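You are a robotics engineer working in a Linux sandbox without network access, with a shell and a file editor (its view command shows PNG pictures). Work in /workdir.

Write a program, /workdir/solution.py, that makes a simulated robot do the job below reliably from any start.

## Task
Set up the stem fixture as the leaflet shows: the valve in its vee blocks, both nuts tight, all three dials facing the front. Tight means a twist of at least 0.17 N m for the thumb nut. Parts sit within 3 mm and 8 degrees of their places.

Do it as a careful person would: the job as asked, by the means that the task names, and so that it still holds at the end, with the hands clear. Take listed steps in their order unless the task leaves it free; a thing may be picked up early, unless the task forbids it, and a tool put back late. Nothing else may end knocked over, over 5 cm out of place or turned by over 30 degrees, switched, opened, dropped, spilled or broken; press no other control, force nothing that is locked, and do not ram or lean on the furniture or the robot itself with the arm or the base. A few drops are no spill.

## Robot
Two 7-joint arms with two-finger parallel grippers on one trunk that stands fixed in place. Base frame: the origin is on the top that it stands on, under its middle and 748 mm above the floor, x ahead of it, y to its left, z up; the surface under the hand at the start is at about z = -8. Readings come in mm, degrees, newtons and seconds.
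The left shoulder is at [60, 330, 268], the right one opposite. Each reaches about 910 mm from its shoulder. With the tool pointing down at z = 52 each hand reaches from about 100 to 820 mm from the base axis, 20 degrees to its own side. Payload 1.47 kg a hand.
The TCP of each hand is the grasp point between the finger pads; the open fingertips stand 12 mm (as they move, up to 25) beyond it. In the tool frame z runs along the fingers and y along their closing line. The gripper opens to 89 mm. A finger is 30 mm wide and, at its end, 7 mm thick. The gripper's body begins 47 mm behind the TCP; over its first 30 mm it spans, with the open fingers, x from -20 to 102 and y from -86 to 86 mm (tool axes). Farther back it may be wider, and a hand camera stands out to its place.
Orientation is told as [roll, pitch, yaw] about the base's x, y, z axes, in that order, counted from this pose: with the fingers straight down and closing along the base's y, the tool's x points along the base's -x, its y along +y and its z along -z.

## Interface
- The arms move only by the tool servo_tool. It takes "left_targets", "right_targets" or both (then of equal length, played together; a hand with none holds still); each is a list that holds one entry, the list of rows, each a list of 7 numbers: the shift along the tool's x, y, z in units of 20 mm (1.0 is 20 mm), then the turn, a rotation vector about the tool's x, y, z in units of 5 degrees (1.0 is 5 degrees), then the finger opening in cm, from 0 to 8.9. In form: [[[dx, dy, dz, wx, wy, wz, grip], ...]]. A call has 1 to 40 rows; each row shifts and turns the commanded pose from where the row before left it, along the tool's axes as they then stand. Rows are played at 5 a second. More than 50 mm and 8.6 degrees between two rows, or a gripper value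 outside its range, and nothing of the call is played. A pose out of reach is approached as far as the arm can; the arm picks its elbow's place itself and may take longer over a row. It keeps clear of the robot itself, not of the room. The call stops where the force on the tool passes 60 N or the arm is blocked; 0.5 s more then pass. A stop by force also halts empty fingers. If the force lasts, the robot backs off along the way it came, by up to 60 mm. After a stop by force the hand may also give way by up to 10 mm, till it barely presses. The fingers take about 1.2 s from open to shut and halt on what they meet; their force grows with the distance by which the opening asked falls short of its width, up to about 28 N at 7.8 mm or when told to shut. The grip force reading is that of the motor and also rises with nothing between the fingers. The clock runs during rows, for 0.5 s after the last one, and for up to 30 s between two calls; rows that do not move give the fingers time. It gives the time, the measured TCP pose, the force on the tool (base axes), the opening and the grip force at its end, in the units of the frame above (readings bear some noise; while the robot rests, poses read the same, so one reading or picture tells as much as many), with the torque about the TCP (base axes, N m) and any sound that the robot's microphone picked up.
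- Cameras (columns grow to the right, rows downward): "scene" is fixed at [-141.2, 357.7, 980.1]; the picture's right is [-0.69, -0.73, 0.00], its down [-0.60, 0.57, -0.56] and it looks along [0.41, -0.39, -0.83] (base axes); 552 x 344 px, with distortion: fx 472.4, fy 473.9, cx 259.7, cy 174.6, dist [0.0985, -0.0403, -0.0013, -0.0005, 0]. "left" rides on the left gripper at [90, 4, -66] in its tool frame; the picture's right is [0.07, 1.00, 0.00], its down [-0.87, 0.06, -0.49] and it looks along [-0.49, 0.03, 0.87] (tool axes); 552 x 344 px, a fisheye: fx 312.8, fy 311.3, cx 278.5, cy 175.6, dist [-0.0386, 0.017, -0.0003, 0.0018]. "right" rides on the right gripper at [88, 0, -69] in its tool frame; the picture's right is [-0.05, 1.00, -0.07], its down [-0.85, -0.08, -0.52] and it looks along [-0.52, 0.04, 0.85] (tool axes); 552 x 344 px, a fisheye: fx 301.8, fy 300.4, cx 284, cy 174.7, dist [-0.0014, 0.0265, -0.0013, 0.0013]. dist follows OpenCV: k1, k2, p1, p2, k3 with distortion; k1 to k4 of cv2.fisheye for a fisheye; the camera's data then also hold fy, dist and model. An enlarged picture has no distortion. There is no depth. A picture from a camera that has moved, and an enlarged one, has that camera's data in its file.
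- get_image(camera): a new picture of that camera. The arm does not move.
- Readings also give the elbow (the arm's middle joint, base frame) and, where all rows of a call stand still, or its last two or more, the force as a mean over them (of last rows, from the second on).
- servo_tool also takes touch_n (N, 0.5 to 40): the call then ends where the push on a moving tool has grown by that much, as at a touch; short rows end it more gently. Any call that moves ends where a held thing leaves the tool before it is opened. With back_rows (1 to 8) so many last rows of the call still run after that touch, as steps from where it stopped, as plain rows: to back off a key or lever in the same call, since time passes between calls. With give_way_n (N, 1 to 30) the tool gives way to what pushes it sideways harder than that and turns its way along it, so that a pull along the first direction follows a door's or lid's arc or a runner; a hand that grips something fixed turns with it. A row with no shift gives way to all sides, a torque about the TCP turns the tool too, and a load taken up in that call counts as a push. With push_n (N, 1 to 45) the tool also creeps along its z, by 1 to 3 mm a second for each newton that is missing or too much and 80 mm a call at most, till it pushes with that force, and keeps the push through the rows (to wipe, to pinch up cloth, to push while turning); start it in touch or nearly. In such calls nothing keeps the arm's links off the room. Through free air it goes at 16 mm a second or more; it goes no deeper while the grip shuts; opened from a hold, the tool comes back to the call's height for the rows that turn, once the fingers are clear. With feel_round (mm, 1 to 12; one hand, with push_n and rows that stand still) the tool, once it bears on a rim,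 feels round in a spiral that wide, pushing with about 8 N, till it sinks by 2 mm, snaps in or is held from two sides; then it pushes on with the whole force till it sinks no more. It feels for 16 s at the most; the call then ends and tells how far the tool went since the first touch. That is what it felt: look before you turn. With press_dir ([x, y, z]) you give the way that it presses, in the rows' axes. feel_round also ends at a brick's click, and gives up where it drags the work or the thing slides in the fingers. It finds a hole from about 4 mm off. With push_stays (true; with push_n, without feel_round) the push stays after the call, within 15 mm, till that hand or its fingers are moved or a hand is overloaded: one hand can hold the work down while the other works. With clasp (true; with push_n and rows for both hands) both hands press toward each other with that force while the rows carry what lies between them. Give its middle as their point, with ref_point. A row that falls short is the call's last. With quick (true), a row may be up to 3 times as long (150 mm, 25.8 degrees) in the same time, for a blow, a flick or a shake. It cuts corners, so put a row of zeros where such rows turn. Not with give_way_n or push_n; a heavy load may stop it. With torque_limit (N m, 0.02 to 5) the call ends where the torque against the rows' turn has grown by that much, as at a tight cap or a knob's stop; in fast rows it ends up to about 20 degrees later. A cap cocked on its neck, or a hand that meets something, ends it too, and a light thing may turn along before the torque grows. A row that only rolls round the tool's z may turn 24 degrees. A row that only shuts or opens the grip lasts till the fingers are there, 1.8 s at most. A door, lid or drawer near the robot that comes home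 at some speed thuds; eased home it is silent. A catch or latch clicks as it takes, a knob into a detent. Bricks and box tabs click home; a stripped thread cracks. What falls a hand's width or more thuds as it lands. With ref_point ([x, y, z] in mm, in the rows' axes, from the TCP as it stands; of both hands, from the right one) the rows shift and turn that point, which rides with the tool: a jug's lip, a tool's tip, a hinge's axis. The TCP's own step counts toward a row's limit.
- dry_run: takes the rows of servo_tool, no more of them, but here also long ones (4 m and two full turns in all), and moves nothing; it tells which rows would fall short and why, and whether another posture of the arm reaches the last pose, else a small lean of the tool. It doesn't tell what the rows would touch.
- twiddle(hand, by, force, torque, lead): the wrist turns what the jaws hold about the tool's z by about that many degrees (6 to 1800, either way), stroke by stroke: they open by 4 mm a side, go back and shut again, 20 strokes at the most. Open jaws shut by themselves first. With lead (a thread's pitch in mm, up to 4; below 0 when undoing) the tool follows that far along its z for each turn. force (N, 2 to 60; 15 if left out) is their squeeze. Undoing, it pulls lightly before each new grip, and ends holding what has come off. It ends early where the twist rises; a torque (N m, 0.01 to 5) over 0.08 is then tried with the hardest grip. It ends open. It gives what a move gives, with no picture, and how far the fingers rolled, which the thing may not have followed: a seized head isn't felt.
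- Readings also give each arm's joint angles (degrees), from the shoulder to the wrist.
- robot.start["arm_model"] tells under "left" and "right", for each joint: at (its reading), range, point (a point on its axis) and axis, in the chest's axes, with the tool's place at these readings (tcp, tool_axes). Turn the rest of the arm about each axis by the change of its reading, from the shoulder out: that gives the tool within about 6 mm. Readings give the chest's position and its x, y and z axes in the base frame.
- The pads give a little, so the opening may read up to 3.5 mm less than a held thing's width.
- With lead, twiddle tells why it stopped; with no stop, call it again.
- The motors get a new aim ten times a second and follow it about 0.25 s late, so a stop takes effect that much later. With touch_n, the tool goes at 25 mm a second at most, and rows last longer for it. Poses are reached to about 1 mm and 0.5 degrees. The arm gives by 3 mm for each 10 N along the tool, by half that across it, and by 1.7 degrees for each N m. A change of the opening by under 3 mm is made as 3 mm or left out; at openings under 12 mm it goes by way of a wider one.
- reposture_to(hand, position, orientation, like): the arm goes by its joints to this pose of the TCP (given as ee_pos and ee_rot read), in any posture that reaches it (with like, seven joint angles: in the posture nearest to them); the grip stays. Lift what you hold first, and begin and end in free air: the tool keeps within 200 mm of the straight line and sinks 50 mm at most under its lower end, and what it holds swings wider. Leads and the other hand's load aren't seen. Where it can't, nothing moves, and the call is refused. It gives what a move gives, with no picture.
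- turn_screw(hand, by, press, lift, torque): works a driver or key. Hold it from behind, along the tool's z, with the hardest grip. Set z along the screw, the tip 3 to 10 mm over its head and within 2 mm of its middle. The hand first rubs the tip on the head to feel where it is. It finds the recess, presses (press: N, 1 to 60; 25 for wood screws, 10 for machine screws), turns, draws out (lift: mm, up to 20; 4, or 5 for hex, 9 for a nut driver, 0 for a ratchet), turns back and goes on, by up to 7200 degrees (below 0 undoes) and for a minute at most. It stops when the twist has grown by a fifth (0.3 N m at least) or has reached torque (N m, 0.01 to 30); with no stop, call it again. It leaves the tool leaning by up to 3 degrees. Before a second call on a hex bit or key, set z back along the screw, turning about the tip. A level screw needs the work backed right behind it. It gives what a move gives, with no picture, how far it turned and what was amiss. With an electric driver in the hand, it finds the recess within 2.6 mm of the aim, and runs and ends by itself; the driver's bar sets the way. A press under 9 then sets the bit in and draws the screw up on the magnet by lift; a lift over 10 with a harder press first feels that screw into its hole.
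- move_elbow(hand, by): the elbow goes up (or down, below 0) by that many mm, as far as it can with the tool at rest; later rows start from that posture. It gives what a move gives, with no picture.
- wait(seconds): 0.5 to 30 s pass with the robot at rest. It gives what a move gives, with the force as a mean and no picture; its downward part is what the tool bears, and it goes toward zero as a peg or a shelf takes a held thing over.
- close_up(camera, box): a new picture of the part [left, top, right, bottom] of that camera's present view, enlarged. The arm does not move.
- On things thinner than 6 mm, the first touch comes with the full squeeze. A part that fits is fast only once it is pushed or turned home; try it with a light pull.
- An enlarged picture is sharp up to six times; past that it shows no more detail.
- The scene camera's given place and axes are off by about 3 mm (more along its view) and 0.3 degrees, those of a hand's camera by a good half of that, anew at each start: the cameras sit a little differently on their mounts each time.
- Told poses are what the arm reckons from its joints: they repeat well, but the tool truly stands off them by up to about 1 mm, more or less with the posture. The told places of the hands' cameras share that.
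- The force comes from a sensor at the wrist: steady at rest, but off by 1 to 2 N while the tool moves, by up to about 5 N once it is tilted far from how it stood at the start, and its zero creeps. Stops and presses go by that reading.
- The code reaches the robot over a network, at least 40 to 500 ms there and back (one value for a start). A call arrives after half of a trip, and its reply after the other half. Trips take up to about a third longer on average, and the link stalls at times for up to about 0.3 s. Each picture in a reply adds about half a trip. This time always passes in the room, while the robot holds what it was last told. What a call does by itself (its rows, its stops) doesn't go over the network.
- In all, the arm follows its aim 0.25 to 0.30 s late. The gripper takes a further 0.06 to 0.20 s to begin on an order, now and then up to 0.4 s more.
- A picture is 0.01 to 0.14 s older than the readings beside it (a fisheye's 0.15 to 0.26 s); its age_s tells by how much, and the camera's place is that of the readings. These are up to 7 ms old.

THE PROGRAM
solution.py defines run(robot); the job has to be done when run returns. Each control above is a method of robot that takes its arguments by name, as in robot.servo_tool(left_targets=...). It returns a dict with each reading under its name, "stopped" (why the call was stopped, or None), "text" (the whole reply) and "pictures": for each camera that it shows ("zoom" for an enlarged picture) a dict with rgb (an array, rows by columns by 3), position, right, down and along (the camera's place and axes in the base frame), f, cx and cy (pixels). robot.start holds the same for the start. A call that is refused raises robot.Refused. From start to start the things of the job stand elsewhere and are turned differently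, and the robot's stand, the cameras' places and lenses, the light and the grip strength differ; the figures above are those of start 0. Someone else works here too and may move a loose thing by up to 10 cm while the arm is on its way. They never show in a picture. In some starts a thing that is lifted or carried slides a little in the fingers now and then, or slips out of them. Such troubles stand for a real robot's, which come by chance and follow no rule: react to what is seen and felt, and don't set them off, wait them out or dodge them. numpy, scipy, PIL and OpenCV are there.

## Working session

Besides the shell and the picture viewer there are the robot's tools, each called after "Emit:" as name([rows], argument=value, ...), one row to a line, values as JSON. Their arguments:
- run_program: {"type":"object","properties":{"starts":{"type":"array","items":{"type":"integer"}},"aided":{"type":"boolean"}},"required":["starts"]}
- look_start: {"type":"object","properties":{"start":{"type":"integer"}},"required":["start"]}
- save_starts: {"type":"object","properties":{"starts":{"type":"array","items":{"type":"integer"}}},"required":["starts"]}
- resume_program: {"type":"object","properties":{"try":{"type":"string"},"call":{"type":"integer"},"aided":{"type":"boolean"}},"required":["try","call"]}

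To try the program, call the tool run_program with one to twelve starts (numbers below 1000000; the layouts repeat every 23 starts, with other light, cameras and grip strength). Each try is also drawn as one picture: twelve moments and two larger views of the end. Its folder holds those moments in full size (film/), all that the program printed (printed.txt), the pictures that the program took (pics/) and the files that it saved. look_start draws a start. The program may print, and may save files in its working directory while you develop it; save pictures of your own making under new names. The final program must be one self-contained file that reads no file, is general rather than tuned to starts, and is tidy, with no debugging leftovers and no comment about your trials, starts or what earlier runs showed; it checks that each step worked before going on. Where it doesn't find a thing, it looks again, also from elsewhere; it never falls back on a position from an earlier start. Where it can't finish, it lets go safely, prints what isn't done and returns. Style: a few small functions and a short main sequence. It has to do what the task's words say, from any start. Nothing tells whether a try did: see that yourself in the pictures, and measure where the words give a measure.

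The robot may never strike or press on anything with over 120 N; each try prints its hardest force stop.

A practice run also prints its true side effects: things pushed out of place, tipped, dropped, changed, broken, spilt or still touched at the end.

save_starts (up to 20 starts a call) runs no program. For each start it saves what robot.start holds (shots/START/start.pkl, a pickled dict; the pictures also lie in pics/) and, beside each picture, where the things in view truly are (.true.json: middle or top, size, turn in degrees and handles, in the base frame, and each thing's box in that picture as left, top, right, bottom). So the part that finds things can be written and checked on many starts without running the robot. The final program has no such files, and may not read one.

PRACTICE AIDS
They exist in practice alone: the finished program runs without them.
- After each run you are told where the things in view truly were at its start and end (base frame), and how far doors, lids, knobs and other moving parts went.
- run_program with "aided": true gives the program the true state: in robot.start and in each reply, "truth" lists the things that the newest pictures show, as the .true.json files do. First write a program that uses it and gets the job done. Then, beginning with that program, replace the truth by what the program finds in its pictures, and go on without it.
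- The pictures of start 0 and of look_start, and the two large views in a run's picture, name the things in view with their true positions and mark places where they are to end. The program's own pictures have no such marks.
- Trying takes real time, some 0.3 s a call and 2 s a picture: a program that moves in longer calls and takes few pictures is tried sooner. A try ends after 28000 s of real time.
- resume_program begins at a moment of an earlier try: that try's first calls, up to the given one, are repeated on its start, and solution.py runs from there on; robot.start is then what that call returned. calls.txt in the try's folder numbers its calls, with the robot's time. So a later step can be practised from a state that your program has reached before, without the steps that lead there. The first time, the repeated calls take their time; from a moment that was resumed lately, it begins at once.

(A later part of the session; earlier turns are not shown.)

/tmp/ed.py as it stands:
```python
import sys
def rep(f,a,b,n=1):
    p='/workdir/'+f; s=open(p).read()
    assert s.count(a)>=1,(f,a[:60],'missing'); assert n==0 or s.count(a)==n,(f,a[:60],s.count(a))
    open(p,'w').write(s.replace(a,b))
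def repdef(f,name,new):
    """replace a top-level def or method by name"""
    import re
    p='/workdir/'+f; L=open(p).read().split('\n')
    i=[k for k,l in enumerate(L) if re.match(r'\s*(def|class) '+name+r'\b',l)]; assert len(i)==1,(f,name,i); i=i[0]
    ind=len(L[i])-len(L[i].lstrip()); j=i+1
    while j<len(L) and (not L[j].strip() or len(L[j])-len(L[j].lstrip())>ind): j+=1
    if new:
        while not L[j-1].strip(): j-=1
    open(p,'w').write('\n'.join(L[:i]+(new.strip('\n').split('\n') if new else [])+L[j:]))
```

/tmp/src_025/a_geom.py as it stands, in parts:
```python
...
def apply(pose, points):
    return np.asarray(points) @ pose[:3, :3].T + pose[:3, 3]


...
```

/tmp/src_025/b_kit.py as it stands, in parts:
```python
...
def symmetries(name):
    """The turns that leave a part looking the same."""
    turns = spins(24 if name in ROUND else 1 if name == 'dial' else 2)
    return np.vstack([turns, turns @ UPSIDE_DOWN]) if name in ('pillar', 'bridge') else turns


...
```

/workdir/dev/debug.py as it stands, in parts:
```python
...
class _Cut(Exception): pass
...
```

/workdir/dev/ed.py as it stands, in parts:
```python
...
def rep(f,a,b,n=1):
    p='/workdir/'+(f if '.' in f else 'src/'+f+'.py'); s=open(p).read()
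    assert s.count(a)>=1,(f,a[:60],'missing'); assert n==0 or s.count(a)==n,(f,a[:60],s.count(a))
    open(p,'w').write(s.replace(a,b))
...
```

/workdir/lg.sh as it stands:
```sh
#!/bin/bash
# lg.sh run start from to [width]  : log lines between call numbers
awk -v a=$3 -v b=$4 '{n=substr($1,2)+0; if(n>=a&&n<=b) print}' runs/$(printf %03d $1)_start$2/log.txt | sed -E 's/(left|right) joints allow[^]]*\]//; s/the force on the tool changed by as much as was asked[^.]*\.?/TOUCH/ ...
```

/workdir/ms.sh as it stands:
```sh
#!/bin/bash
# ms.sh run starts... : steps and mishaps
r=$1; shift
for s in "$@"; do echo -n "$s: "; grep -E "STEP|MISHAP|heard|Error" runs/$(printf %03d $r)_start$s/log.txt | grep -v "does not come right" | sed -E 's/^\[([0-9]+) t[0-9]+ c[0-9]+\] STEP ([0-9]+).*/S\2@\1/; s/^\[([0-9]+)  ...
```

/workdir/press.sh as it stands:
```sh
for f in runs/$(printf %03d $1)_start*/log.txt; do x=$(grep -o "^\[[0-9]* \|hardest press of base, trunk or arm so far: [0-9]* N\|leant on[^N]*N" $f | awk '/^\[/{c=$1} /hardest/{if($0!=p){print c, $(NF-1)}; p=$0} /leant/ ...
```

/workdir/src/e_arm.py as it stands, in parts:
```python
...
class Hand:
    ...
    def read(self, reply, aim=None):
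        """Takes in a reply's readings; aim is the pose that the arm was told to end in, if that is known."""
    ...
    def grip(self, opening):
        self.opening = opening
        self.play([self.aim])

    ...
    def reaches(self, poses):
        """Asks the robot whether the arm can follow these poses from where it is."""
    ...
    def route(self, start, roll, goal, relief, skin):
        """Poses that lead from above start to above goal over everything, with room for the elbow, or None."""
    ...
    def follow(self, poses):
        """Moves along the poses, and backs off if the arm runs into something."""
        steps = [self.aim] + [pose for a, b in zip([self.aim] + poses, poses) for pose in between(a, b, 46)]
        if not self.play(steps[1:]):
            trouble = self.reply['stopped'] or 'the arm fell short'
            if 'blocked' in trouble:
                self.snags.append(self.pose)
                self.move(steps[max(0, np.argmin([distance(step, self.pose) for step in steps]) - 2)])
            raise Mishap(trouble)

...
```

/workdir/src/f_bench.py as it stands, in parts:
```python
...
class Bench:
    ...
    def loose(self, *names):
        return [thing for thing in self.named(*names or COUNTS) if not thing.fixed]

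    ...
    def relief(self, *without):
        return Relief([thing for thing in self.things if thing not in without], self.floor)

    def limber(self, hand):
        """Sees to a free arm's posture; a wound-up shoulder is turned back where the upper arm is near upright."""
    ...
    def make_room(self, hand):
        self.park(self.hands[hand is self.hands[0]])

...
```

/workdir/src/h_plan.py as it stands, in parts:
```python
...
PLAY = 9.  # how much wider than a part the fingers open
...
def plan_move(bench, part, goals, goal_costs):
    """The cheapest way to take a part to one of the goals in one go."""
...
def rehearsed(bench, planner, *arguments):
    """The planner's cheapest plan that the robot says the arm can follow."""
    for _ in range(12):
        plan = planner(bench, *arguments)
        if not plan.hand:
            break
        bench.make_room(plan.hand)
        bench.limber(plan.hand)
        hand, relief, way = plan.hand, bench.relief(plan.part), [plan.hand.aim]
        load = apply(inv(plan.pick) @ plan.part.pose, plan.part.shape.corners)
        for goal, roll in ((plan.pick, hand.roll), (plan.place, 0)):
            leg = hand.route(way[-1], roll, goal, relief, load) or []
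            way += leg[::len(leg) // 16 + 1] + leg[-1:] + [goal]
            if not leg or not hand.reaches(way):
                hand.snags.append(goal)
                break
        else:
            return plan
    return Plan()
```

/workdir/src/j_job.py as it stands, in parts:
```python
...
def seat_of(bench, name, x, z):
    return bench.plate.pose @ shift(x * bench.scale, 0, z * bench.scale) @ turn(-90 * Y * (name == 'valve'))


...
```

```bash
cd /workdir && J=1 ./lg.sh 24 45 305 330 300 | grep -vE 'refine| err | pic |track|small|free_spot'; grep -n "pillar(6[0-9]" runs/018_start22/log.txt runs/019_start22/log.txt | grep plan_move | cut -c1-280 | head -20
```

```text
[305] check_seat [pillar(312.5 -66.8 36.9|x-57 z0/90)] -> None
[305] STEP 6 pillar 105.0
[305] plan_move [pillar(64.9 -41.8 17.9|x1 z0/-41) <(48, 4, 4)> <(48,)>] -> [6.59 pillar(64.9 -41.8 17.9|x1 z0/-41) right 18.44 (65.3 -57.3 37.0|x-89 z165/91) (337.0 -280.3 56.1|x-12 z165/168)] cpu 1.5
[305] plan_move [pillar(64.9 -41.8 17.9|x1 z0/-41) <(48, 4, 4)> <(48,)>] -> [6.59 pillar(64.9 -41.8 17.9|x1 z0/-41) right 18.44 (65.3 -57.3 37.0|x-89 z165/91) (337.0 -280.3 56.1|x-12 z165/168)] cpu 1.5
[305] plan_move [pillar(64.9 -41.8 17.9|x1 z0/-41) <(48, 4, 4)> [0.00 0.00 0.00 0.00 0.00 0.00]] -> [5.37 pillar(64.9 -41.8 17.9|x1 z0/-41) left 18.44 (65.3 -57.3 37.0|x-89 z165/91) (287.7 66.6 37.0|x-60 z165/120)] cpu 1.3
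[305] plan_move [pillar(280.0 80.0 17.9|x30 z0/147) <(48, 4, 4)> <(48,)>] -> [0.90 pillar(280.0 80.0 17.9|x30 z0/147) right 18.44 (277.5 75.7 30.9|x60 z180/-114) (318.5 -280.7 49.9|x48 z180/-90)]
[305] plan_move [pillar(64.9 -41.8 17.9|x1 z0/-41) <(48, 4, 4)> <(48,)>] -> [6.59 pillar(64.9 -41.8 17.9|x1 z0/-41) right 18.44 (65.3 -57.3 37.0|x-89 z165/91) (337.0 -280.3 56.1|x-12 z165/168)] cpu 1.5
[306] dry right hand would fall short: row 13 (row 13: the arm would meet the robot's body; short by 23.0 mm and 0.0 degrees; no clear posture reaches the last pose from here; it does with the tool turned by [-1.0, 29.0, 8.0] degrees about the base axes)
[306] plan_move [pillar(64.9 -41.8 17.9|x1 z0/-41) <(48, 4, 4)> <(48,)>] -> [8.45 pillar(64.9 -41.8 17.9|x1 z0/-41) left 18.44 (65.3 -57.3 37.0|x-89 z165/91) (337.0 -280.3 56.1|x-12 z165/168)] cpu 1.5
[308] . r 23 [159.2 -602.7 327.3] [0 0 -170] F [0.2 0.2 -0.1] w 87.5 J [-46 -39 -16 133 -10 85 -68] 
[309] dry left hand would fall short: row 16 (row 16: the arm would meet the robot's body; short by 23.0 mm and 0.0 degrees; no clear posture reaches the last pose from here; it does with the tool turned by [-1.0, 29.0, 8.0] degrees about the base axes)
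[309] plan_move [pillar(64.9 -41.8 17.9|x1 z0/-41) <(48, 4, 4)> <(48,)>] -> [9.04 pillar(64.9 -41.8 17.9|x1 z0/-41) right 18.44 (68.9 -55.3 48.3|x-74 z172/106) (335.6 -280.0 67.4|x-12 z173/168)] cpu 1.5
[313] . r 22 [68.8 -55.6 143.7] [0 -8 106] F [0.1 0.1 -0.3] w 87.5 J [12 -94 61 160 71 101 105] 
[314] . r move_elbow {'by': 300} [68.6 -56. 143.5] [0 -8 106] F [-0.2 -0.1 -0.4] w 87.5 J [73 -42 16 167 18 48 147] right hand out of reach, approached as far as the arm can: row 1
[316] confirm [pillar(65.4 -41.2 18.0|x0 z0/-13) [v63]] -> None
[317] . r 1 [68.6 -55.8 143.8] [0 -8 106] F [-0.2 0. -0.3] w 27.6 J [72 -42 16 167 18 48 147] 
[318] . r 1 [68.9 -54.4 138.3] [0 -8 106] F [-0.3 0.2 -0.3] w 27.6 J [72 -40 16 168 18 46 147] 
[319] . r 23 {'touch_n': 4} [69.4 -54.1 48.6] [0 -8 106] F [0. 0. 0.1] w 27.6 J [74 -19 19 173 25 19 143] 
[320] . r 1 [69.5 -54.2 48.6] [0 -8 106] F [0. 0.1 0.3] w 18.9 J [74 -19 19 173 25 19 143] 
[321] . r 3 [69.2 -54.9 67.9] [0 -8 106] F [0.1 0.5 -0.7] w 18.9 J [73 -25 19 173 24 26 144] 
[323] . r 17 [334.7 -280.6 161.1] [0 -8 167] F [-0.2 0.1 -0.6] w 18.9 J [52 -36 -41 152 -21 65 41] 
[325] in_hand [[9.04 pillar(321.2 -277.7 130.9|x62 z0/-101) right 18.44 (69.3 -54.7 48.4|x-74 z173/106) (335.6 -280.0 67.4|x-12 z173/168)] v64 (-9.5 0.3 32.2|x-75 z172/-180)] -> [(-9.4 0.6 31.9|x-75 z172/178) True]
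[325] drift [-0.1 0.1 -0. ] 0.02
[326] . r 1 [334.9 -279.2 161.2] [0 -8 167] F [-0.2 0.1 -0.6] w 18.9 J [52 -36 -41 152 -21 65 41] 
[327] . r 40 {'touch_n': 3.5} [334.7 -279.2 67.2] [0 -8 167] F [-0.2 -0.1 0.7] w 18.9 J [56 -21 -52 160 -20 42 36] @40 TOUCH
[327] work_home [[9.04 pillar(321.2 -277.7 130.9|x62 z0/-101) right 18.44 (69.3 -54.7 48.4|x-74 z173/106) (335.6 -280.0 67.4|x-12 z173/168)] (-9.4 0.6 31.9|x-75 z172/178) (335.2 -279.1 67.3|x-12 z172/169)] -> True
[328] . r 1 [334.7 -279.2 67.1] [0 -8 167] F [0. 0. 0.1] w 27.6 J [56 -21 -52 160 -20 42 36] 
[329] . r 5 [333.9 -279.7 122.7] [0 -7 167] F [0.1 0.3 -0.3] w 27.6 J [51 -31 -43 156 -22 57 40] 
[330] . r 1 [333.9 -279.4 122.7] [0 -7 167] F [0.2 0.4 -0.4] w 88.5 J [51 -31 -43 156 -22 57 40] 
runs/018_start22/log.txt:713:[496 t917 c168] plan_move [ pillar(64.8 -40.9 18.0|x-0 z0/0) <(48, 4, 4)> <(48,)>] -> [7.61 pillar(64.8 -40.9 18.0|x-0 z0/0) right 18.46 (64.7 -57.8 42.4|x90 z165/90) (322.0 -293.8 61.5|x93 z165/93)] cpu 1.1
runs/018_start22/log.txt:714:[496 t917 c170] plan_move [ pillar(64.8 -40.9 18.0|x-0 z0/0) <(48, 4, 4)> <(48,)>] -> [7.61 pillar(64.8 -40.9 18.0|x-0 z0/0) right 18.46 (64.7 -57.8 42.4|x90 z165/90) (322.0 -293.8 61.5|x93 z165/93)] cpu 1.0
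runs/018_start22/log.txt:716:[496 t917 c170] plan_move [ pillar(64.8 -40.9 18.0|x-0 z0/0) <(48, 4, 4)> [0.00 0.00 0.00 0.00 0.00 0.00]] -> [5.06 pillar(64.8 -40.9 18.0|x-0 z0/0) right 18.46 (64.7 -57.8 42.4|x90 z165/90) (271.5 65.4 42.4|x60 z165/60)] cpu 0.9
runs/018_start22/log.txt:718:[496 t917 c173] plan_move [ pillar(64.8 -40.9 18.0|x-0 z0/0) <(48, 4, 4)> <(48,)>] -> [7.61 pillar(64.8 -40.9 18.0|x-0 z0/0) right 18.46 (64.7 -57.8 42.4|x90 z165/90) (322.0 -293.8 61.5|x93 z165/93)] cpu 1.1
runs/018_start22/log.txt:723:[500 t932 c174] plan_move [ pillar(64.8 -40.9 18.0|x-0 z0/0) <(48, 4, 4)> <(48,)>] -> [9.89 pillar(64.8 -40.9 18.0|x-0 z0/0) left 18.46 (64.8 -53.0 43.7|x-90 z165/90) (323.9 -265.1 62.8|x78 z165/-102)] cpu 1.1
runs/018_start22/log.txt:725:[501 t932 c175] plan_move [ pillar(64.8 -40.9 18.0|x-0 z0/0) <(48, 4, 4)> <(48,)>] -> [10.35 pillar(64.8 -40.9 18.0|x-0 z0/0) right 18.46 (64.7 -57.8 42.4|x-90 z165/90) (338.2 -276.2 61.5|x3 z165/-177)] cpu 1.1
runs/018_start22/log.txt:727:[502 t932 c176] plan_move [ pillar(64.8 -40.9 18.0|x-0 z0/0) <(48, 4, 4)> <(48,)>] -> [11.21 pillar(64.8 -40.9 18.0|x-0 z0/0) right 18.46 (64.7 -57.8 42.4|x90 z165/90) (322.0 -293.8 61.5|x93 z165/93)] cpu 1.0
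runs/018_start22/log.txt:729:[503 t932 c177] plan_move [ pillar(64.8 -40.9 18.0|x-0 z0/0) <(48, 4, 4)> <(48,)>] -> [11.72 pillar(64.8 -40.9 18.0|x-0 z0/0) left 18.46 (64.7 -57.8 42.4|x90 z165/90) (320.5 -260.0 61.5|x-87 z165/-87)] cpu 1.0
runs/018_start22/log.txt:731:[504 t932 c178] plan_move [ pillar(64.8 -40.9 18.0|x-0 z0/0) <(48, 4, 4)> <(48,)>] -> [13.48 pillar(64.8 -40.9 18.0|x-0 z0/0) left 18.46 (64.8 -52.2 40.8|x-90 z165/90) (323.7 -265.9 59.9|x78 z165/-102)] cpu 1.0
runs/018_start22/log.txt:733:[505 t932 c180] plan_move [ pillar(64.8 -40.9 18.0|x-0 z0/0) <(48, 4, 4)> <(48,)>] -> [13.54 pillar(64.8 -40.9 18.0|x-0 z0/0) right 18.46 (68.6 -55.2 34.7|x-75 z165/105) (335.8 -280.1 53.7|x-12 z165/168)] cpu 1.1
runs/018_start22/log.txt:735:[506 t932 c181] plan_move [ pillar(64.8 -40.9 18.0|x-0 z0/0) <(48, 4, 4)> <(48,)>] -> [14.71 pillar(64.8 -40.9 18.0|x-0 z0/0) right 18.46 (64.7 -57.8 42.4|x90 z165/90) (322.0 -293.8 61.5|x93 z165/93)] cpu 1.0
runs/018_start22/log.txt:737:[507 t932 c182] plan_move [ pillar(64.8 -40.9 18.0|x-0 z0/0) <(48, 4, 4)> <(48,)>] -> [14.95 pillar(64.8 -40.9 18.0|x-0 z0/0) left 18.46 (69.5 -58.6 39.7|x105 z150/105) (320.5 -258.6 58.8|x-87 z150/-87)] cpu 1.0
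runs/018_start22/log.txt:739:[508 t932 c183] plan_move [ pillar(64.8 -40.9 18.0|x-0 z0/0) <(48, 4, 4)> <(48,)>] -> [16.08 pillar(64.8 -40.9 18.0|x-0 z0/0) left 18.46 (69.5 -58.6 39.7|x-75 z150/105) (320.5 -258.6 58.8|x93 z150/-87)] cpu 1.0
runs/018_start22/log.txt:741:[509 t932 c184] plan_move [ pillar(64.8 -40.9 18.0|x-0 z0/0) <(48, 4, 4)> <(48,)>] -> [16.40 pillar(64.8 -40.9 18.0|x-0 z0/0) left 18.46 (64.7 -57.8 42.4|x90 z165/90) (320.5 -260.0 61.5|x-87 z165/-87)] cpu 1.1
runs/018_start22/log.txt:743:[510 t932 c185] plan_move [ pillar(64.8 -40.9 18.0|x-0 z0/0) <(48, 4, 4)> <(48,)>] -> [16.90 pillar(64.8 -40.9 18.0|x-0 z0/0) right 18.46 (64.7 -57.8 42.4|x-90 z165/90) (338.2 -276.2 61.5|x3 z165/-177)] cpu 1.0
runs/018_start22/log.txt:746:[511 t932 c186] plan_move [ pillar(64.8 -40.9 18.0|x-0 z0/0) <(48, 4, 4)> [0.00 0.00 0.00 0.00 0.00 0.00]] -> [13.89 pillar(64.8 -40.9 18.0|x-0 z0/0) left 18.46 (64.8 -56.5 34.9|x-90 z150/90) (287.8 66.5 34.9|x-60 z150/120)] cpu 0.9
runs/018_start22/log.txt:749:[512 t932 c187] plan_move [ pillar(64.8 -40.9 18.0|x-0 z0/0) <(48, 4, 4)> [0.00 0.00 0.00 0.00 0.00 0.00]] -> [15.15 pillar(64.8 -40.9 18.0|x-0 z0/0) left 18.46 (68.6 -55.2 34.7|x-75 z165/105) (287.4 67.2 34.7|x-60 z165/120)] cpu 1.0
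runs/018_start22/log.txt:752:[513 t932 c188] plan_move [ pillar(64.8 -40.9 18.0|x-0 z0/0) <(48, 4, 4)> [0.00 0.00 0.00 0.00 0.00 0.00]] -> [15.76 pillar(64.8 -40.9 18.0|x-0 z0/0) right 18.46 (64.7 -57.8 42.4|x90 z165/90) (271.5 65.4 42.4|x60 z165/60)] cpu 1.0
runs/018_start22/log.txt:755:[514 t932 c189] plan_move [ pillar(64.8 -40.9 18.0|x-0 z0/0) <(48, 4, 4)> [0.00 0.00 0.00 0.00 0.00 0.00]] -> [16.99 pillar(64.8 -40.9 18.0|x-0 z0/0) left 18.46 (64.8 -56.5 34.9|x90 z150/90) (264.4 80.0 34.9|x-0 z150/-0)] cpu 0.9
runs/018_start22/log.txt:758:[515 t932 c190] plan_move [ pillar(64.8 -40.9 18.0|x-0 z0/0) <(48, 4, 4)> [0.00 0.00 0.00 0.00 0.00 0.00]] -> [17.61 pillar(64.8 -40.9 18.0|x-0 z0/0) right 18.46 (68.6 -55.2 34.7|x-75 z165/105) (287.4 92.8 34.7|x60 z165/-120)] cpu 1.0
```

```bash
cd /workdir && python3 - <<'E'
import cv2,glob
fs=sorted(glob.glob('runs/027_start68/film/*'))
print(fs[:40])
fs=sorted(glob.glob('runs/027_start68/pics/*png'))
print(len(fs), fs[-30:])
E
```

```text
['runs/027_start68/film/00_0s.png', 'runs/027_start68/film/01_37s.png', 'runs/027_start68/film/02_77s.png', 'runs/027_start68/film/03_113s.png', 'runs/027_start68/film/04_167s.png', 'runs/027_start68/film/05_242s.png', 'runs/027_start68/film/06_302s.png', 'runs/027_start68/film/07_423s.png', 'runs/027_start68/film/08_590s.png', 'runs/027_start68/film/09_729s.png', 'runs/027_start68/film/10_864s.png', 'runs/027_start68/film/11_980s.png']
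120 ['runs/027_start68/pics/509_zoom.png', 'runs/027_start68/pics/510_zoom.png', 'runs/027_start68/pics/515_zoom.png', 'runs/027_start68/pics/516_zoom.png', 'runs/027_start68/pics/520_zoom.png', 'runs/027_start68/pics/521_zoom.png', 'runs/027_start68/pics/525_zoom.png', 'runs/027_start68/pics/526_zoom.png', 'runs/027_start68/pics/530_zoom.png', 'runs/027_start68/pics/531_zoom.png', 'runs/027_start68/pics/536_zoom.png', 'runs/027_start68/pics/537_zoom.png', 'runs/027_start68/pics/541_zoom.png', 'runs/027_start68/pics/542_zoom.png', 'runs/027_start68/pics/546_zoom.png', 'runs/027_start68/pics/547_zoom.png', 'runs/027_start68/pics/551_zoom.png', 'runs/027_start68/pics/552_zoom.png', 'runs/027_start68/pics/557_zoom.png', 'runs/027_start68/pics/558_zoom.png', 'runs/027_start68/pics/562_zoom.png', 'runs/027_start68/pics/563_zoom.png', 'runs/027_start68/pics/567_zoom.png', 'runs/027_start68/pics/568_zoom.png', 'runs/027_start68/pics/572_zoom.png', 'runs/027_start68/pics/573_zoom.png', 'runs/027_start68/pics/578_zoom.png', 'runs/027_start68/pics/579_zoom.png', 'runs/027_start68/pics/583_zoom.png', 'runs/027_start68/pics/584_zoom.png']
```

```bash
cd /workdir && cat dev/debug.py | head -150; cat build.py; cat dev/x_trace.py; ls dev; cat resume.txt 2>/dev/null
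```

```text
# ================= DEBUG HARNESS (not part of the final program)
import pickle as _pk, time as _time, traceback as _tb, os as _os, resource as _rs
np.set_printoptions(precision=1, suppress=True, linewidth=220)
_LOG = open('log.txt', 'w'); _VIEWS = open('views.pkl', 'wb'); _S = dict(n=0, call=0, t=0, truth={}, bench=None, last=None)
def log(*a): print(f"[{_S['call']} t{_S['t']:.0f} c{_time.process_time():.0f}]", *a, file=_LOG, flush=True)
def P(T):
    if T is None: return None
    return '(%.1f %.1f %.1f|x%.0f z%.0f/%.0f)' % (*T[:3, 3], bearing(T[:3, 0]), angle(T[:3, 2], Z), bearing(T[:3, 2]))
class _Spy:
    def __init__(s, r): s._r = r; s.start = r.start; s.Refused = r.Refused
    def __getattr__(s, k):
        f = getattr(s._r, k)
        def g(**kw):
            _S['call'] += 1
            if _S['t'] - s.start['t'] > _LIM['time'] or _os.path.exists('/workdir/STOP'): raise _Cut('time')
            try: r = f(**kw)
            except s.Refused as e:
                log('  REFUSED', k, e); raise
            _S['t'] = r.get('t', _S['t']); _S['last'] = r
            if k in ('servo_tool', 'twiddle', 'reposture_to', 'move_elbow'):
                side = kw.get('hand') or ('left' if 'left_targets' in kw else 'right')
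                o = {a: np.round(b, 2).tolist() for a, b in kw.items() if 'targets' not in a and a != 'hand'}
                n = len(kw[side + '_targets'][0]) if k == 'servo_tool' else k
                extra = [l for l in r['text'].split('\n') if l.strip() and not l.startswith(('t:', 'left_', 'right_', 'chest', 'truth', 'left joints', 'right joints', 'stops so far'))]
                log('  .', side[0], n, o or '', np.array(r[side + '_ee_pos']), np.round(r[side + '_ee_rot']).astype(int), 'F', np.array(r[side + '_wrist_force']),
                    'w', r[side + '_grip_width'], 'J', np.round(r[side + '_joint angles']).astype(int), ' '.join(extra)[:420])
            if k == 'dry_run' and 'every row is in reach' not in r['text']: log('  dry', r['text'][:330].replace('\n', ' '))
            return r
        return g
_pic = Hand.picture
def _picture(self, point, radius):
    v = _pic(self, point, radius); b = _S['bench']; v.n = _S['n']
    _pk.dump(dict(n=v.n, call=_S['call'], side=self.side, pose=v.pose, focal=v.focal, centre=v.centre, colour=self.table_colour, mask=cv2.imencode('.png', np.uint8(v.image[..., 3]))[1],
                  tool=self.pose, width=self.width, mount=self.mount, mount_error=self.mount_error, point=point, radius=radius, truth=_S['last'].get('truth'), floor=b.floor, scale=b.scale,
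                  caller='/'.join(f.name for f in _tb.extract_stack()[-5:-1]), things=[(t.name, t.pose, t.fixed) for t in b.things]), _VIEWS); _VIEWS.flush()
    log('  pic', v.n, self.side, np.array(point), round(radius), 'f', round(v.focal)); _S['n'] += 1
    return v
Hand.picture = _picture
_init = Bench.__init__
def _binit(self, robot): _S['bench'] = self; _init(self, robot)
Bench.__init__ = _binit
_minit = Mishap.__init__
_LIM = dict(mishaps=18, time=4200)
class _Cut(Exception): pass
def _mi(self, *a):
    log('MISHAP', *a); _minit(self, *a); _LIM['mishaps'] -= 1
    if _LIM['mishaps'] < 0: raise _Cut('too many mishaps')
Mishap.__init__ = _mi
def _show(x):
    if isinstance(x, np.ndarray): return P(x) if x.shape == (4, 4) else str(x) if x.size < 9 else f'<{x.shape}>'
    if isinstance(x, Thing): return x.name + P(x.pose)
    if isinstance(x, Hand): return x.side
    if isinstance(x, View): return f"v{getattr(x, 'n', '')}"
    if isinstance(x, (Bench, Shape, Relief)): return ''
    if isinstance(x, (list, tuple)): return '[' + ' '.join(_show(y) for y in x[:6]) + ']'
    if isinstance(x, (float, np.floating)): return '%.2f' % x
    if hasattr(x, '__dataclass_fields__'): return _show(list(vars(x).values()))
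    return str(x)[:60]
def trace(*names):
    def wrap(f):
        def g(*a, **k):
            t = _time.process_time(); r = f(*a, **k)
            log(f.__name__, _show(a), '->', _show(r), 'cpu %.1f' % (_time.process_time() - t)); return r
        return g
    for n in names:
        if n in globals(): globals()[n] = wrap(globals()[n])
#EXTRA
_fit, _survey = fit, survey
def fit(bench, name, x, z):
    k = [s[:2] for s in _STEPS].index((name, x))
    _pk.dump(dict(k=k, start=_S['start'], floor=bench.floor, scale=bench.scale, things=[(t.name, t.pose, t.fixed, t.shape.radius / shape_of(t.name, 1.).radius) for t in bench.things[3:]],
                  hands=[{a: getattr(h, a) for a in ('mount', 'mount_error', 'table_colour', 'snags', 'opening')} for h in bench.hands]), open(f"ck{_S['call']}.pkl", 'wb'))
    log('STEP', k, name, x); _fit(bench, name, x, z)
_STEPS = list(STEPS)
def survey(bench):
    ck = _S.get('ck')
    if not ck: return _survey(bench)
    bench.floor, bench.scale = ck['floor'], ck['scale']
    bench.things += [Thing(n, shape_of(n, round(s, 3)), T, f) for n, T, f, s in ck['things']]
    for h, d in zip(bench.hands, ck['hands']): vars(h).update({k: v for k, v in d.items() if k != 'parked'})
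    class _F: start = _pk.load(open('/workdir/shots/0/start.pkl', 'rb'))
    for h in bench.hands: h.body = Hand(_F, h.side).body
    bench.share_room()
_run = run
def run(robot):
    t = _time.time(); robot = _Spy(robot)
    if robot.start['t'] > 5:
        ck = _S['ck'] = _pk.load(open(open('/workdir/resume.txt').read().strip(), 'rb')); del STEPS[:ck['k']]
        robot.start = {**robot.start, **ck['start']}
    _S['start'] = {k: robot.start[k] for k in ('arm_model', 'chest position')}
    _S['start']['pictures'] = {k: dict(v, rgb=np.zeros((344, 552, 0))) for k, v in robot.start['pictures'].items()}
    try: _run(robot)
    except _Cut as e: print('CUT', e)
    except Exception:
        log(_tb.format_exc()); print(_tb.format_exc()[-700:])
import glob,sys
src=''.join(open(f).read() for f in sorted(glob.glob('/workdir/src/*.py'))).rstrip()+'\n'
if len(sys.argv)>1:
    src+=open('/workdir/dev/debug.py').read().replace('#EXTRA',''.join(open(f).read() for f in sys.argv[1:] if f!='-'))
open('/workdir/solution.py','w').write(src); compile(src,'solution.py','exec'); print(src.count('\n'),'lines')
trace('plan_shove','face_front','plan_move','confirm','lower','track','in_hand','work_home','touch_plate','measure_plate','note_small','paper_edge','free_spot','check_seat')
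_fs=find_small
def find_small(name, shape, point, view, handy):
    r=_fs(name, shape, point, view, handy)
    if r[0]>.3: log('    small',name,handy,_show(r))
    return r
_df=drift_of
def drift_of(bench, base, view):
    r=_df(bench, base, view); log('drift',(r@base.pose-base.pose)[:3,3],'%.2f'%rotation_vector(r)[2]); return r
_rf=refine
def refine(*a,**k):
    r=_rf(*a,**k); c=[f.name for f in _tb.extract_stack()[-4:-1]]
    if 'in_hand' in c or 'check_seat' in c: log('    refine','in_hand' if 'in_hand' in c else 'seat','%.2f'%r[0],'shift',(r[1]-a[1])[:3,3],'turn',rotation_vector(r[1]@inv(a[1])))
    return r
_pl=Hand.play
def _play(self, poses, **o):
    r=_pl(self, poses, **o)
    if r and not o and len(poses)>1: log('    err',(self.pose-poses[-1])[:3,3])
    return r
Hand.play=_play
base0.py
collect.py
debug.py
dstat.py
ed.py
fk.py
jstat.py
seatstat.py
tiles.pkl
util.py
x_drag.py
x_elbow.py
x_nut.py
x_open.py
x_push.py
x_survey.py
x_trace.py
x_unwind.py
/workdir/runs/021_start11/ck772.pkl
```

```bash
cd /workdir && cat dev/ed.py && cat > dev/x_dryopen.py <<'E'
def fit(bench, name, x, z):
    seat = seat_of(bench, name, x, z); part = bench.loose(name)[0]
    goals = seat @ symmetries(name)
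    plan = plan_move(bench, part, goals, np.zeros(len(goals)))
    hand = plan.hand; bench.make_room(hand); relief = bench.relief(part)
    load = apply(inv(plan.pick) @ plan.part.pose, plan.part.shape.corners)
    leg = hand.route(hand.aim, hand.roll, plan.pick, relief, load)
    way = [hand.aim] + leg[::len(leg) // 16 + 1] + leg[-1:] + [plan.pick]
    for o in (88, 27):
        hand.opening = o; print('rows', o, 'width', hand.width, hand.reaches(way))
    hand.grip(27)
    for o in (88, 27):
        hand.opening = o; print('rows', o, 'width', hand.width, hand.reaches(way))
    raise _Cut('done')
E
python3 build.py dev/x_dryopen.py && echo /workdir/runs/027_start68/ck407.pkl > resume.txt
```

```text
import sys
def rep(f,a,b,n=1):
    p='/workdir/'+(f if '.' in f else 'src/'+f+'.py'); s=open(p).read()
    assert s.count(a)>=1,(f,a[:60],'missing'); assert n==0 or s.count(a)==n,(f,a[:60],s.count(a))
    open(p,'w').write(s.replace(a,b))
def repdef(f,name,new):
    """replace a top-level def or method by name"""
    import re
    p='/workdir/'+(f if '.' in f else 'src/'+f+'.py'); L=open(p).read().split('\n')
    i=[k for k,l in enumerate(L) if re.match(r'\s*(def|class) '+name+r'\b',l)]; assert len(i)==1,(f,name,i); i=i[0]
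    ind=len(L[i])-len(L[i].lstrip()); j=i+1
    while j<len(L) and (not L[j].strip() or len(L[j])-len(L[j].lstrip())>ind): j+=1
    if new:
        while not L[j-1].strip(): j-=1
    open(p,'w').write('\n'.join(L[:i]+(new.strip('\n').split('\n') if new else [])+L[j:]))
2017 lines
```

Emit:
resume_program(try="027_start68", call=407, aided=true)

```text
start 68: the program ran to its end; ended at 707 s after 5 calls; force stops 0; side effects: the hand isn't clear of sf pillar1; picture: runs/028_start68/film.png
truly, at the start (base frame, mm): vee block middle [367.0, 111.0, 9.0], turned 90.0 degrees; end stop middle [392.0, -67.0, 12.0], turned -92.0 degrees; spacer pillar middle [65.0, -41.0, 18.0], turned -18.0 degrees; vee block middle [263.0, 16.0, 9.0], turned -129.0 degrees; end stop middle [198.0, 200.0, 12.0], turned 72.0 degrees; spacer pillar middle [395.0, -227.0, 18.0], turned 48.0 degrees; gauge bridge middle [424.0, 88.0, -1.0], turned -84.0 degrees; setting valve middle [312.0, -441.0, 21.0], turned 3.0 degrees; gauge bush middle [347.0, -464.0, 10.0], turned 151.0 degrees; dial gauge middle [442.0, -277.0, 2.0], turned -83.0 degrees; gauge bush middle [446.0, -604.0, 3.0], turned 102.0 degrees; dial gauge middle [434.0, -567.0, 2.0], turned 146.0 degrees; gauge bush middle [344.0, -408.0, 10.0], turned 94.0 degrees; dial gauge middle [202.0, -452.0, 2.0], turned 155.0 degrees; thumb nut middle [160.0, 234.0, 0.0], turned -62.0 degrees; thumb nut middle [327.0, 267.0, 0.0], turned 69.0 degrees
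truly, at the end (base frame, mm): vee block middle [315.0, -129.0, 28.0], turned 93.0 degrees; end stop middle [320.0, -240.0, 31.0], turned 109.0 degrees; spacer pillar middle [65.0, -41.0, 18.0], turned -18.0 degrees; vee block middle [319.0, -215.0, 28.0], turned -87.0 degrees; end stop middle [313.0, -93.0, 31.0], turned -14.0 degrees; spacer pillar middle [313.0, -66.0, 37.0], turned 79.0 degrees; gauge bridge middle [424.0, 88.0, -1.0], turned -84.0 degrees; setting valve middle [317.0, -166.0, 40.0], turned 3.0 degrees; gauge bush middle [347.0, -464.0, 10.0], turned 151.0 degrees; dial gauge middle [442.0, -277.0, 2.0], turned -83.0 degrees; gauge bush middle [446.0, -604.0, 3.0], turned 102.0 degrees; dial gauge middle [434.0, -567.0, 2.0], turned 146.0 degrees; gauge bush middle [344.0, -408.0, 10.0], turned 94.0 degrees; dial gauge middle [202.0, -452.0, 2.0], turned 155.0 degrees; thumb nut middle [160.0, 234.0, 0.0], turned -62.0 degrees; thumb nut middle [327.0, 267.0, 0.0], turned 69.0 degrees
rows 88 width 88.0 False
rows 27 width 88.0 False
rows 88 width 27.2 True
rows 27 width 27.2 True
CUT done
cpu 2 wall 6 pics 0 MB 145
```

```bash
cd /workdir && python3 - <<'E'
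exec(open('dev/ed.py').read())
rep('h_plan','''    """The planner's cheapest plan that the robot says the arm can follow."""''','''    """The planner's cheapest plan that the robot says the arm can follow, with the fingers set for the part."""''')
rep('h_plan','''        bench.limber(plan.hand)
''','''        bench.limber(plan.hand)
        plan.hand.grip(plan.width + PLAY)
''')
rep('e_arm','''            if 'blocked' in trouble:
                self.snags.append(self.pose)
''','''            if not self.reply['stopped']:
                self.snags.append(poses[-1])
            elif 'blocked' in trouble:
                self.snags.append(self.pose)
''')
E
python3 build.py dev/x_trace.py; ./ms.sh 27 52 53 61 62 66 49 63 64 65 67 80; ./press.sh 27
```

```text
2026 lines
52: S0@124 S1@147 S2@169 S3@191 S4@213 S5@248 S6@274 S7@297 S8@319 S9@358 S10@400 S11@423 S12@446 S13@526 S14@564 S15@620 S13@680 S14@688 
53: S0@137 S1@191 S2@214 S3@236 S4@259 S5@291 S6@314 S7@341 S8@364 [375 stopped in row 3 (left hand): the held thing lef] S9@421 S10@460 S11@483 S12@506 <519 thud stopped in row > [519 stopped in row 19 (right hand): the held thing l] [555 stopped in row 6 (right hand): the held thing le] S13@665 S14@725 S15@784 S13@885 S14@890 
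61: S0@120 S1@145 S2@167 S3@189 S4@211 S5@244 S6@270 S7@292 S8@315 [325 nut is not where it was] S9@370 S10@409 S11@434 S12@457 S13@482 S14@526 S15@585 S13@620 S14@628 
62: S0@136 S1@160 S2@183 S3@205 S4@227 [264 valve does not go home] S5@309 S6@336 S7@359 S8@381 S9@420 S10@459 S11@485 S12@508 S13@531 S14@571 S15@631 S13@688 S14@696 
66: S0@130 S1@154 S2@176 S3@198 [210 fingers did not get hold of the end stop] S4@259 S5@292 S6@319 S7@342 S8@364 S9@404 S10@444 S11@467 S12@490 S13@512 S14@554 S15@623 [646 stopped in row 9 (left hand): the held thing lef] S13@717 S14@725 
49: S0@126 S1@150 S2@172 S3@194 S4@216 S5@248 S6@270 S7@296 S8@318 S9@356 S10@397 S11@420 S12@442 S13@465 S14@503 S15@606 S13@718 S14@726 
63: S0@118 S1@141 S2@165 S3@188 S4@213 S5@243 S6@269 S7@293 S8@315 S9@355 S10@394 S11@416 S12@439 S13@464 S14@502 S15@560 S13@652 S14@657 
64: S0@127 S1@150 S2@175 S3@199 S4@223 S5@253 S6@277 S7@304 S8@326 S9@364 S10@408 S11@431 S12@454 S13@477 S14@545 S15@632 S13@765 S14@773 
65: S0@165 S1@196 S2@218 S3@241 S4@263 S5@313 S6@345 S7@369 S8@404 [414 nut is not where it was] S9@459 S10@499 S11@522 S12@558 [650 fingers did not get hold of the bush] [671 fingers did not get hold of the bush] S13@724 S14@821 S15@941 [982 arm fell short] S13@1094 S14@1105 
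67: S0@112 S1@134 S2@158 S3@180 S4@203 S5@233 S6@256 S7@278 S8@302 S9@341 S10@383 S11@411 S12@434 [445 stopped in row 3 (right hand): the held thing le] S13@476 S14@536 S15@591 S13@654 S14@659 
80: S0@134 S1@160 S2@193 S3@215 S4@238 S5@270 S6@294 S7@318 S8@353 S9@407 S10@454 S11@477 S12@510 S13@565 S14@620 S15@711 S13@896 S14@901 
```

Emit:
resume_program(try="027_start68", call=407, aided=true)

```text
start 68: the program ran to its end; ended at 1880 s after 478 calls; force stops 0; side effects: none; picture: runs/029_start68/film.png
truly, at the start (base frame, mm): vee block middle [367.0, 111.0, 9.0], turned 90.0 degrees; end stop middle [392.0, -67.0, 12.0], turned -92.0 degrees; spacer pillar middle [65.0, -41.0, 18.0], turned -18.0 degrees; vee block middle [263.0, 16.0, 9.0], turned -129.0 degrees; end stop middle [198.0, 200.0, 12.0], turned 72.0 degrees; spacer pillar middle [395.0, -227.0, 18.0], turned 48.0 degrees; gauge bridge middle [424.0, 88.0, -1.0], turned -84.0 degrees; setting valve middle [312.0, -441.0, 21.0], turned 3.0 degrees; gauge bush middle [347.0, -464.0, 10.0], turned 151.0 degrees; dial gauge middle [442.0, -277.0, 2.0], turned -83.0 degrees; gauge bush middle [446.0, -604.0, 3.0], turned 102.0 degrees; dial gauge middle [434.0, -567.0, 2.0], turned 146.0 degrees; gauge bush middle [344.0, -408.0, 10.0], turned 94.0 degrees; dial gauge middle [202.0, -452.0, 2.0], turned 155.0 degrees; thumb nut middle [160.0, 234.0, 0.0], turned -62.0 degrees; thumb nut middle [327.0, 267.0, 0.0], turned 69.0 degrees
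truly, at the end (base frame, mm): vee block middle [315.0, -129.0, 28.0], turned 93.0 degrees; end stop middle [320.0, -240.0, 31.0], turned 109.0 degrees; spacer pillar middle [322.0, -277.0, 37.0], turned 15.0 degrees; vee block middle [319.0, -215.0, 28.0], turned -87.0 degrees; end stop middle [313.0, -93.0, 31.0], turned -14.0 degrees; spacer pillar middle [312.0, -67.0, 37.0], turned 80.0 degrees; gauge bridge middle [317.0, -172.0, 67.0], turned -87.0 degrees; setting valve middle [317.0, -166.0, 40.0], turned 3.0 degrees; gauge bush middle [315.0, -129.0, 72.0], turned 170.0 degrees; dial gauge middle [319.0, -215.0, 87.0], turned -87.0 degrees; gauge bush middle [320.0, -215.0, 72.0], turned 102.0 degrees; dial gauge middle [317.0, -172.0, 87.0], turned -87.0 degrees; gauge bush middle [317.0, -172.0, 72.0], turned 142.0 degrees; dial gauge middle [315.0, -129.0, 87.0], turned -88.0 degrees; thumb nut middle [322.0, -276.0, 80.0], turned -89.0 degrees; thumb nut middle [312.0, -67.0, 80.0], turned -78.0 degrees
cpu 104 wall 1293 pics 63 MB 178
```

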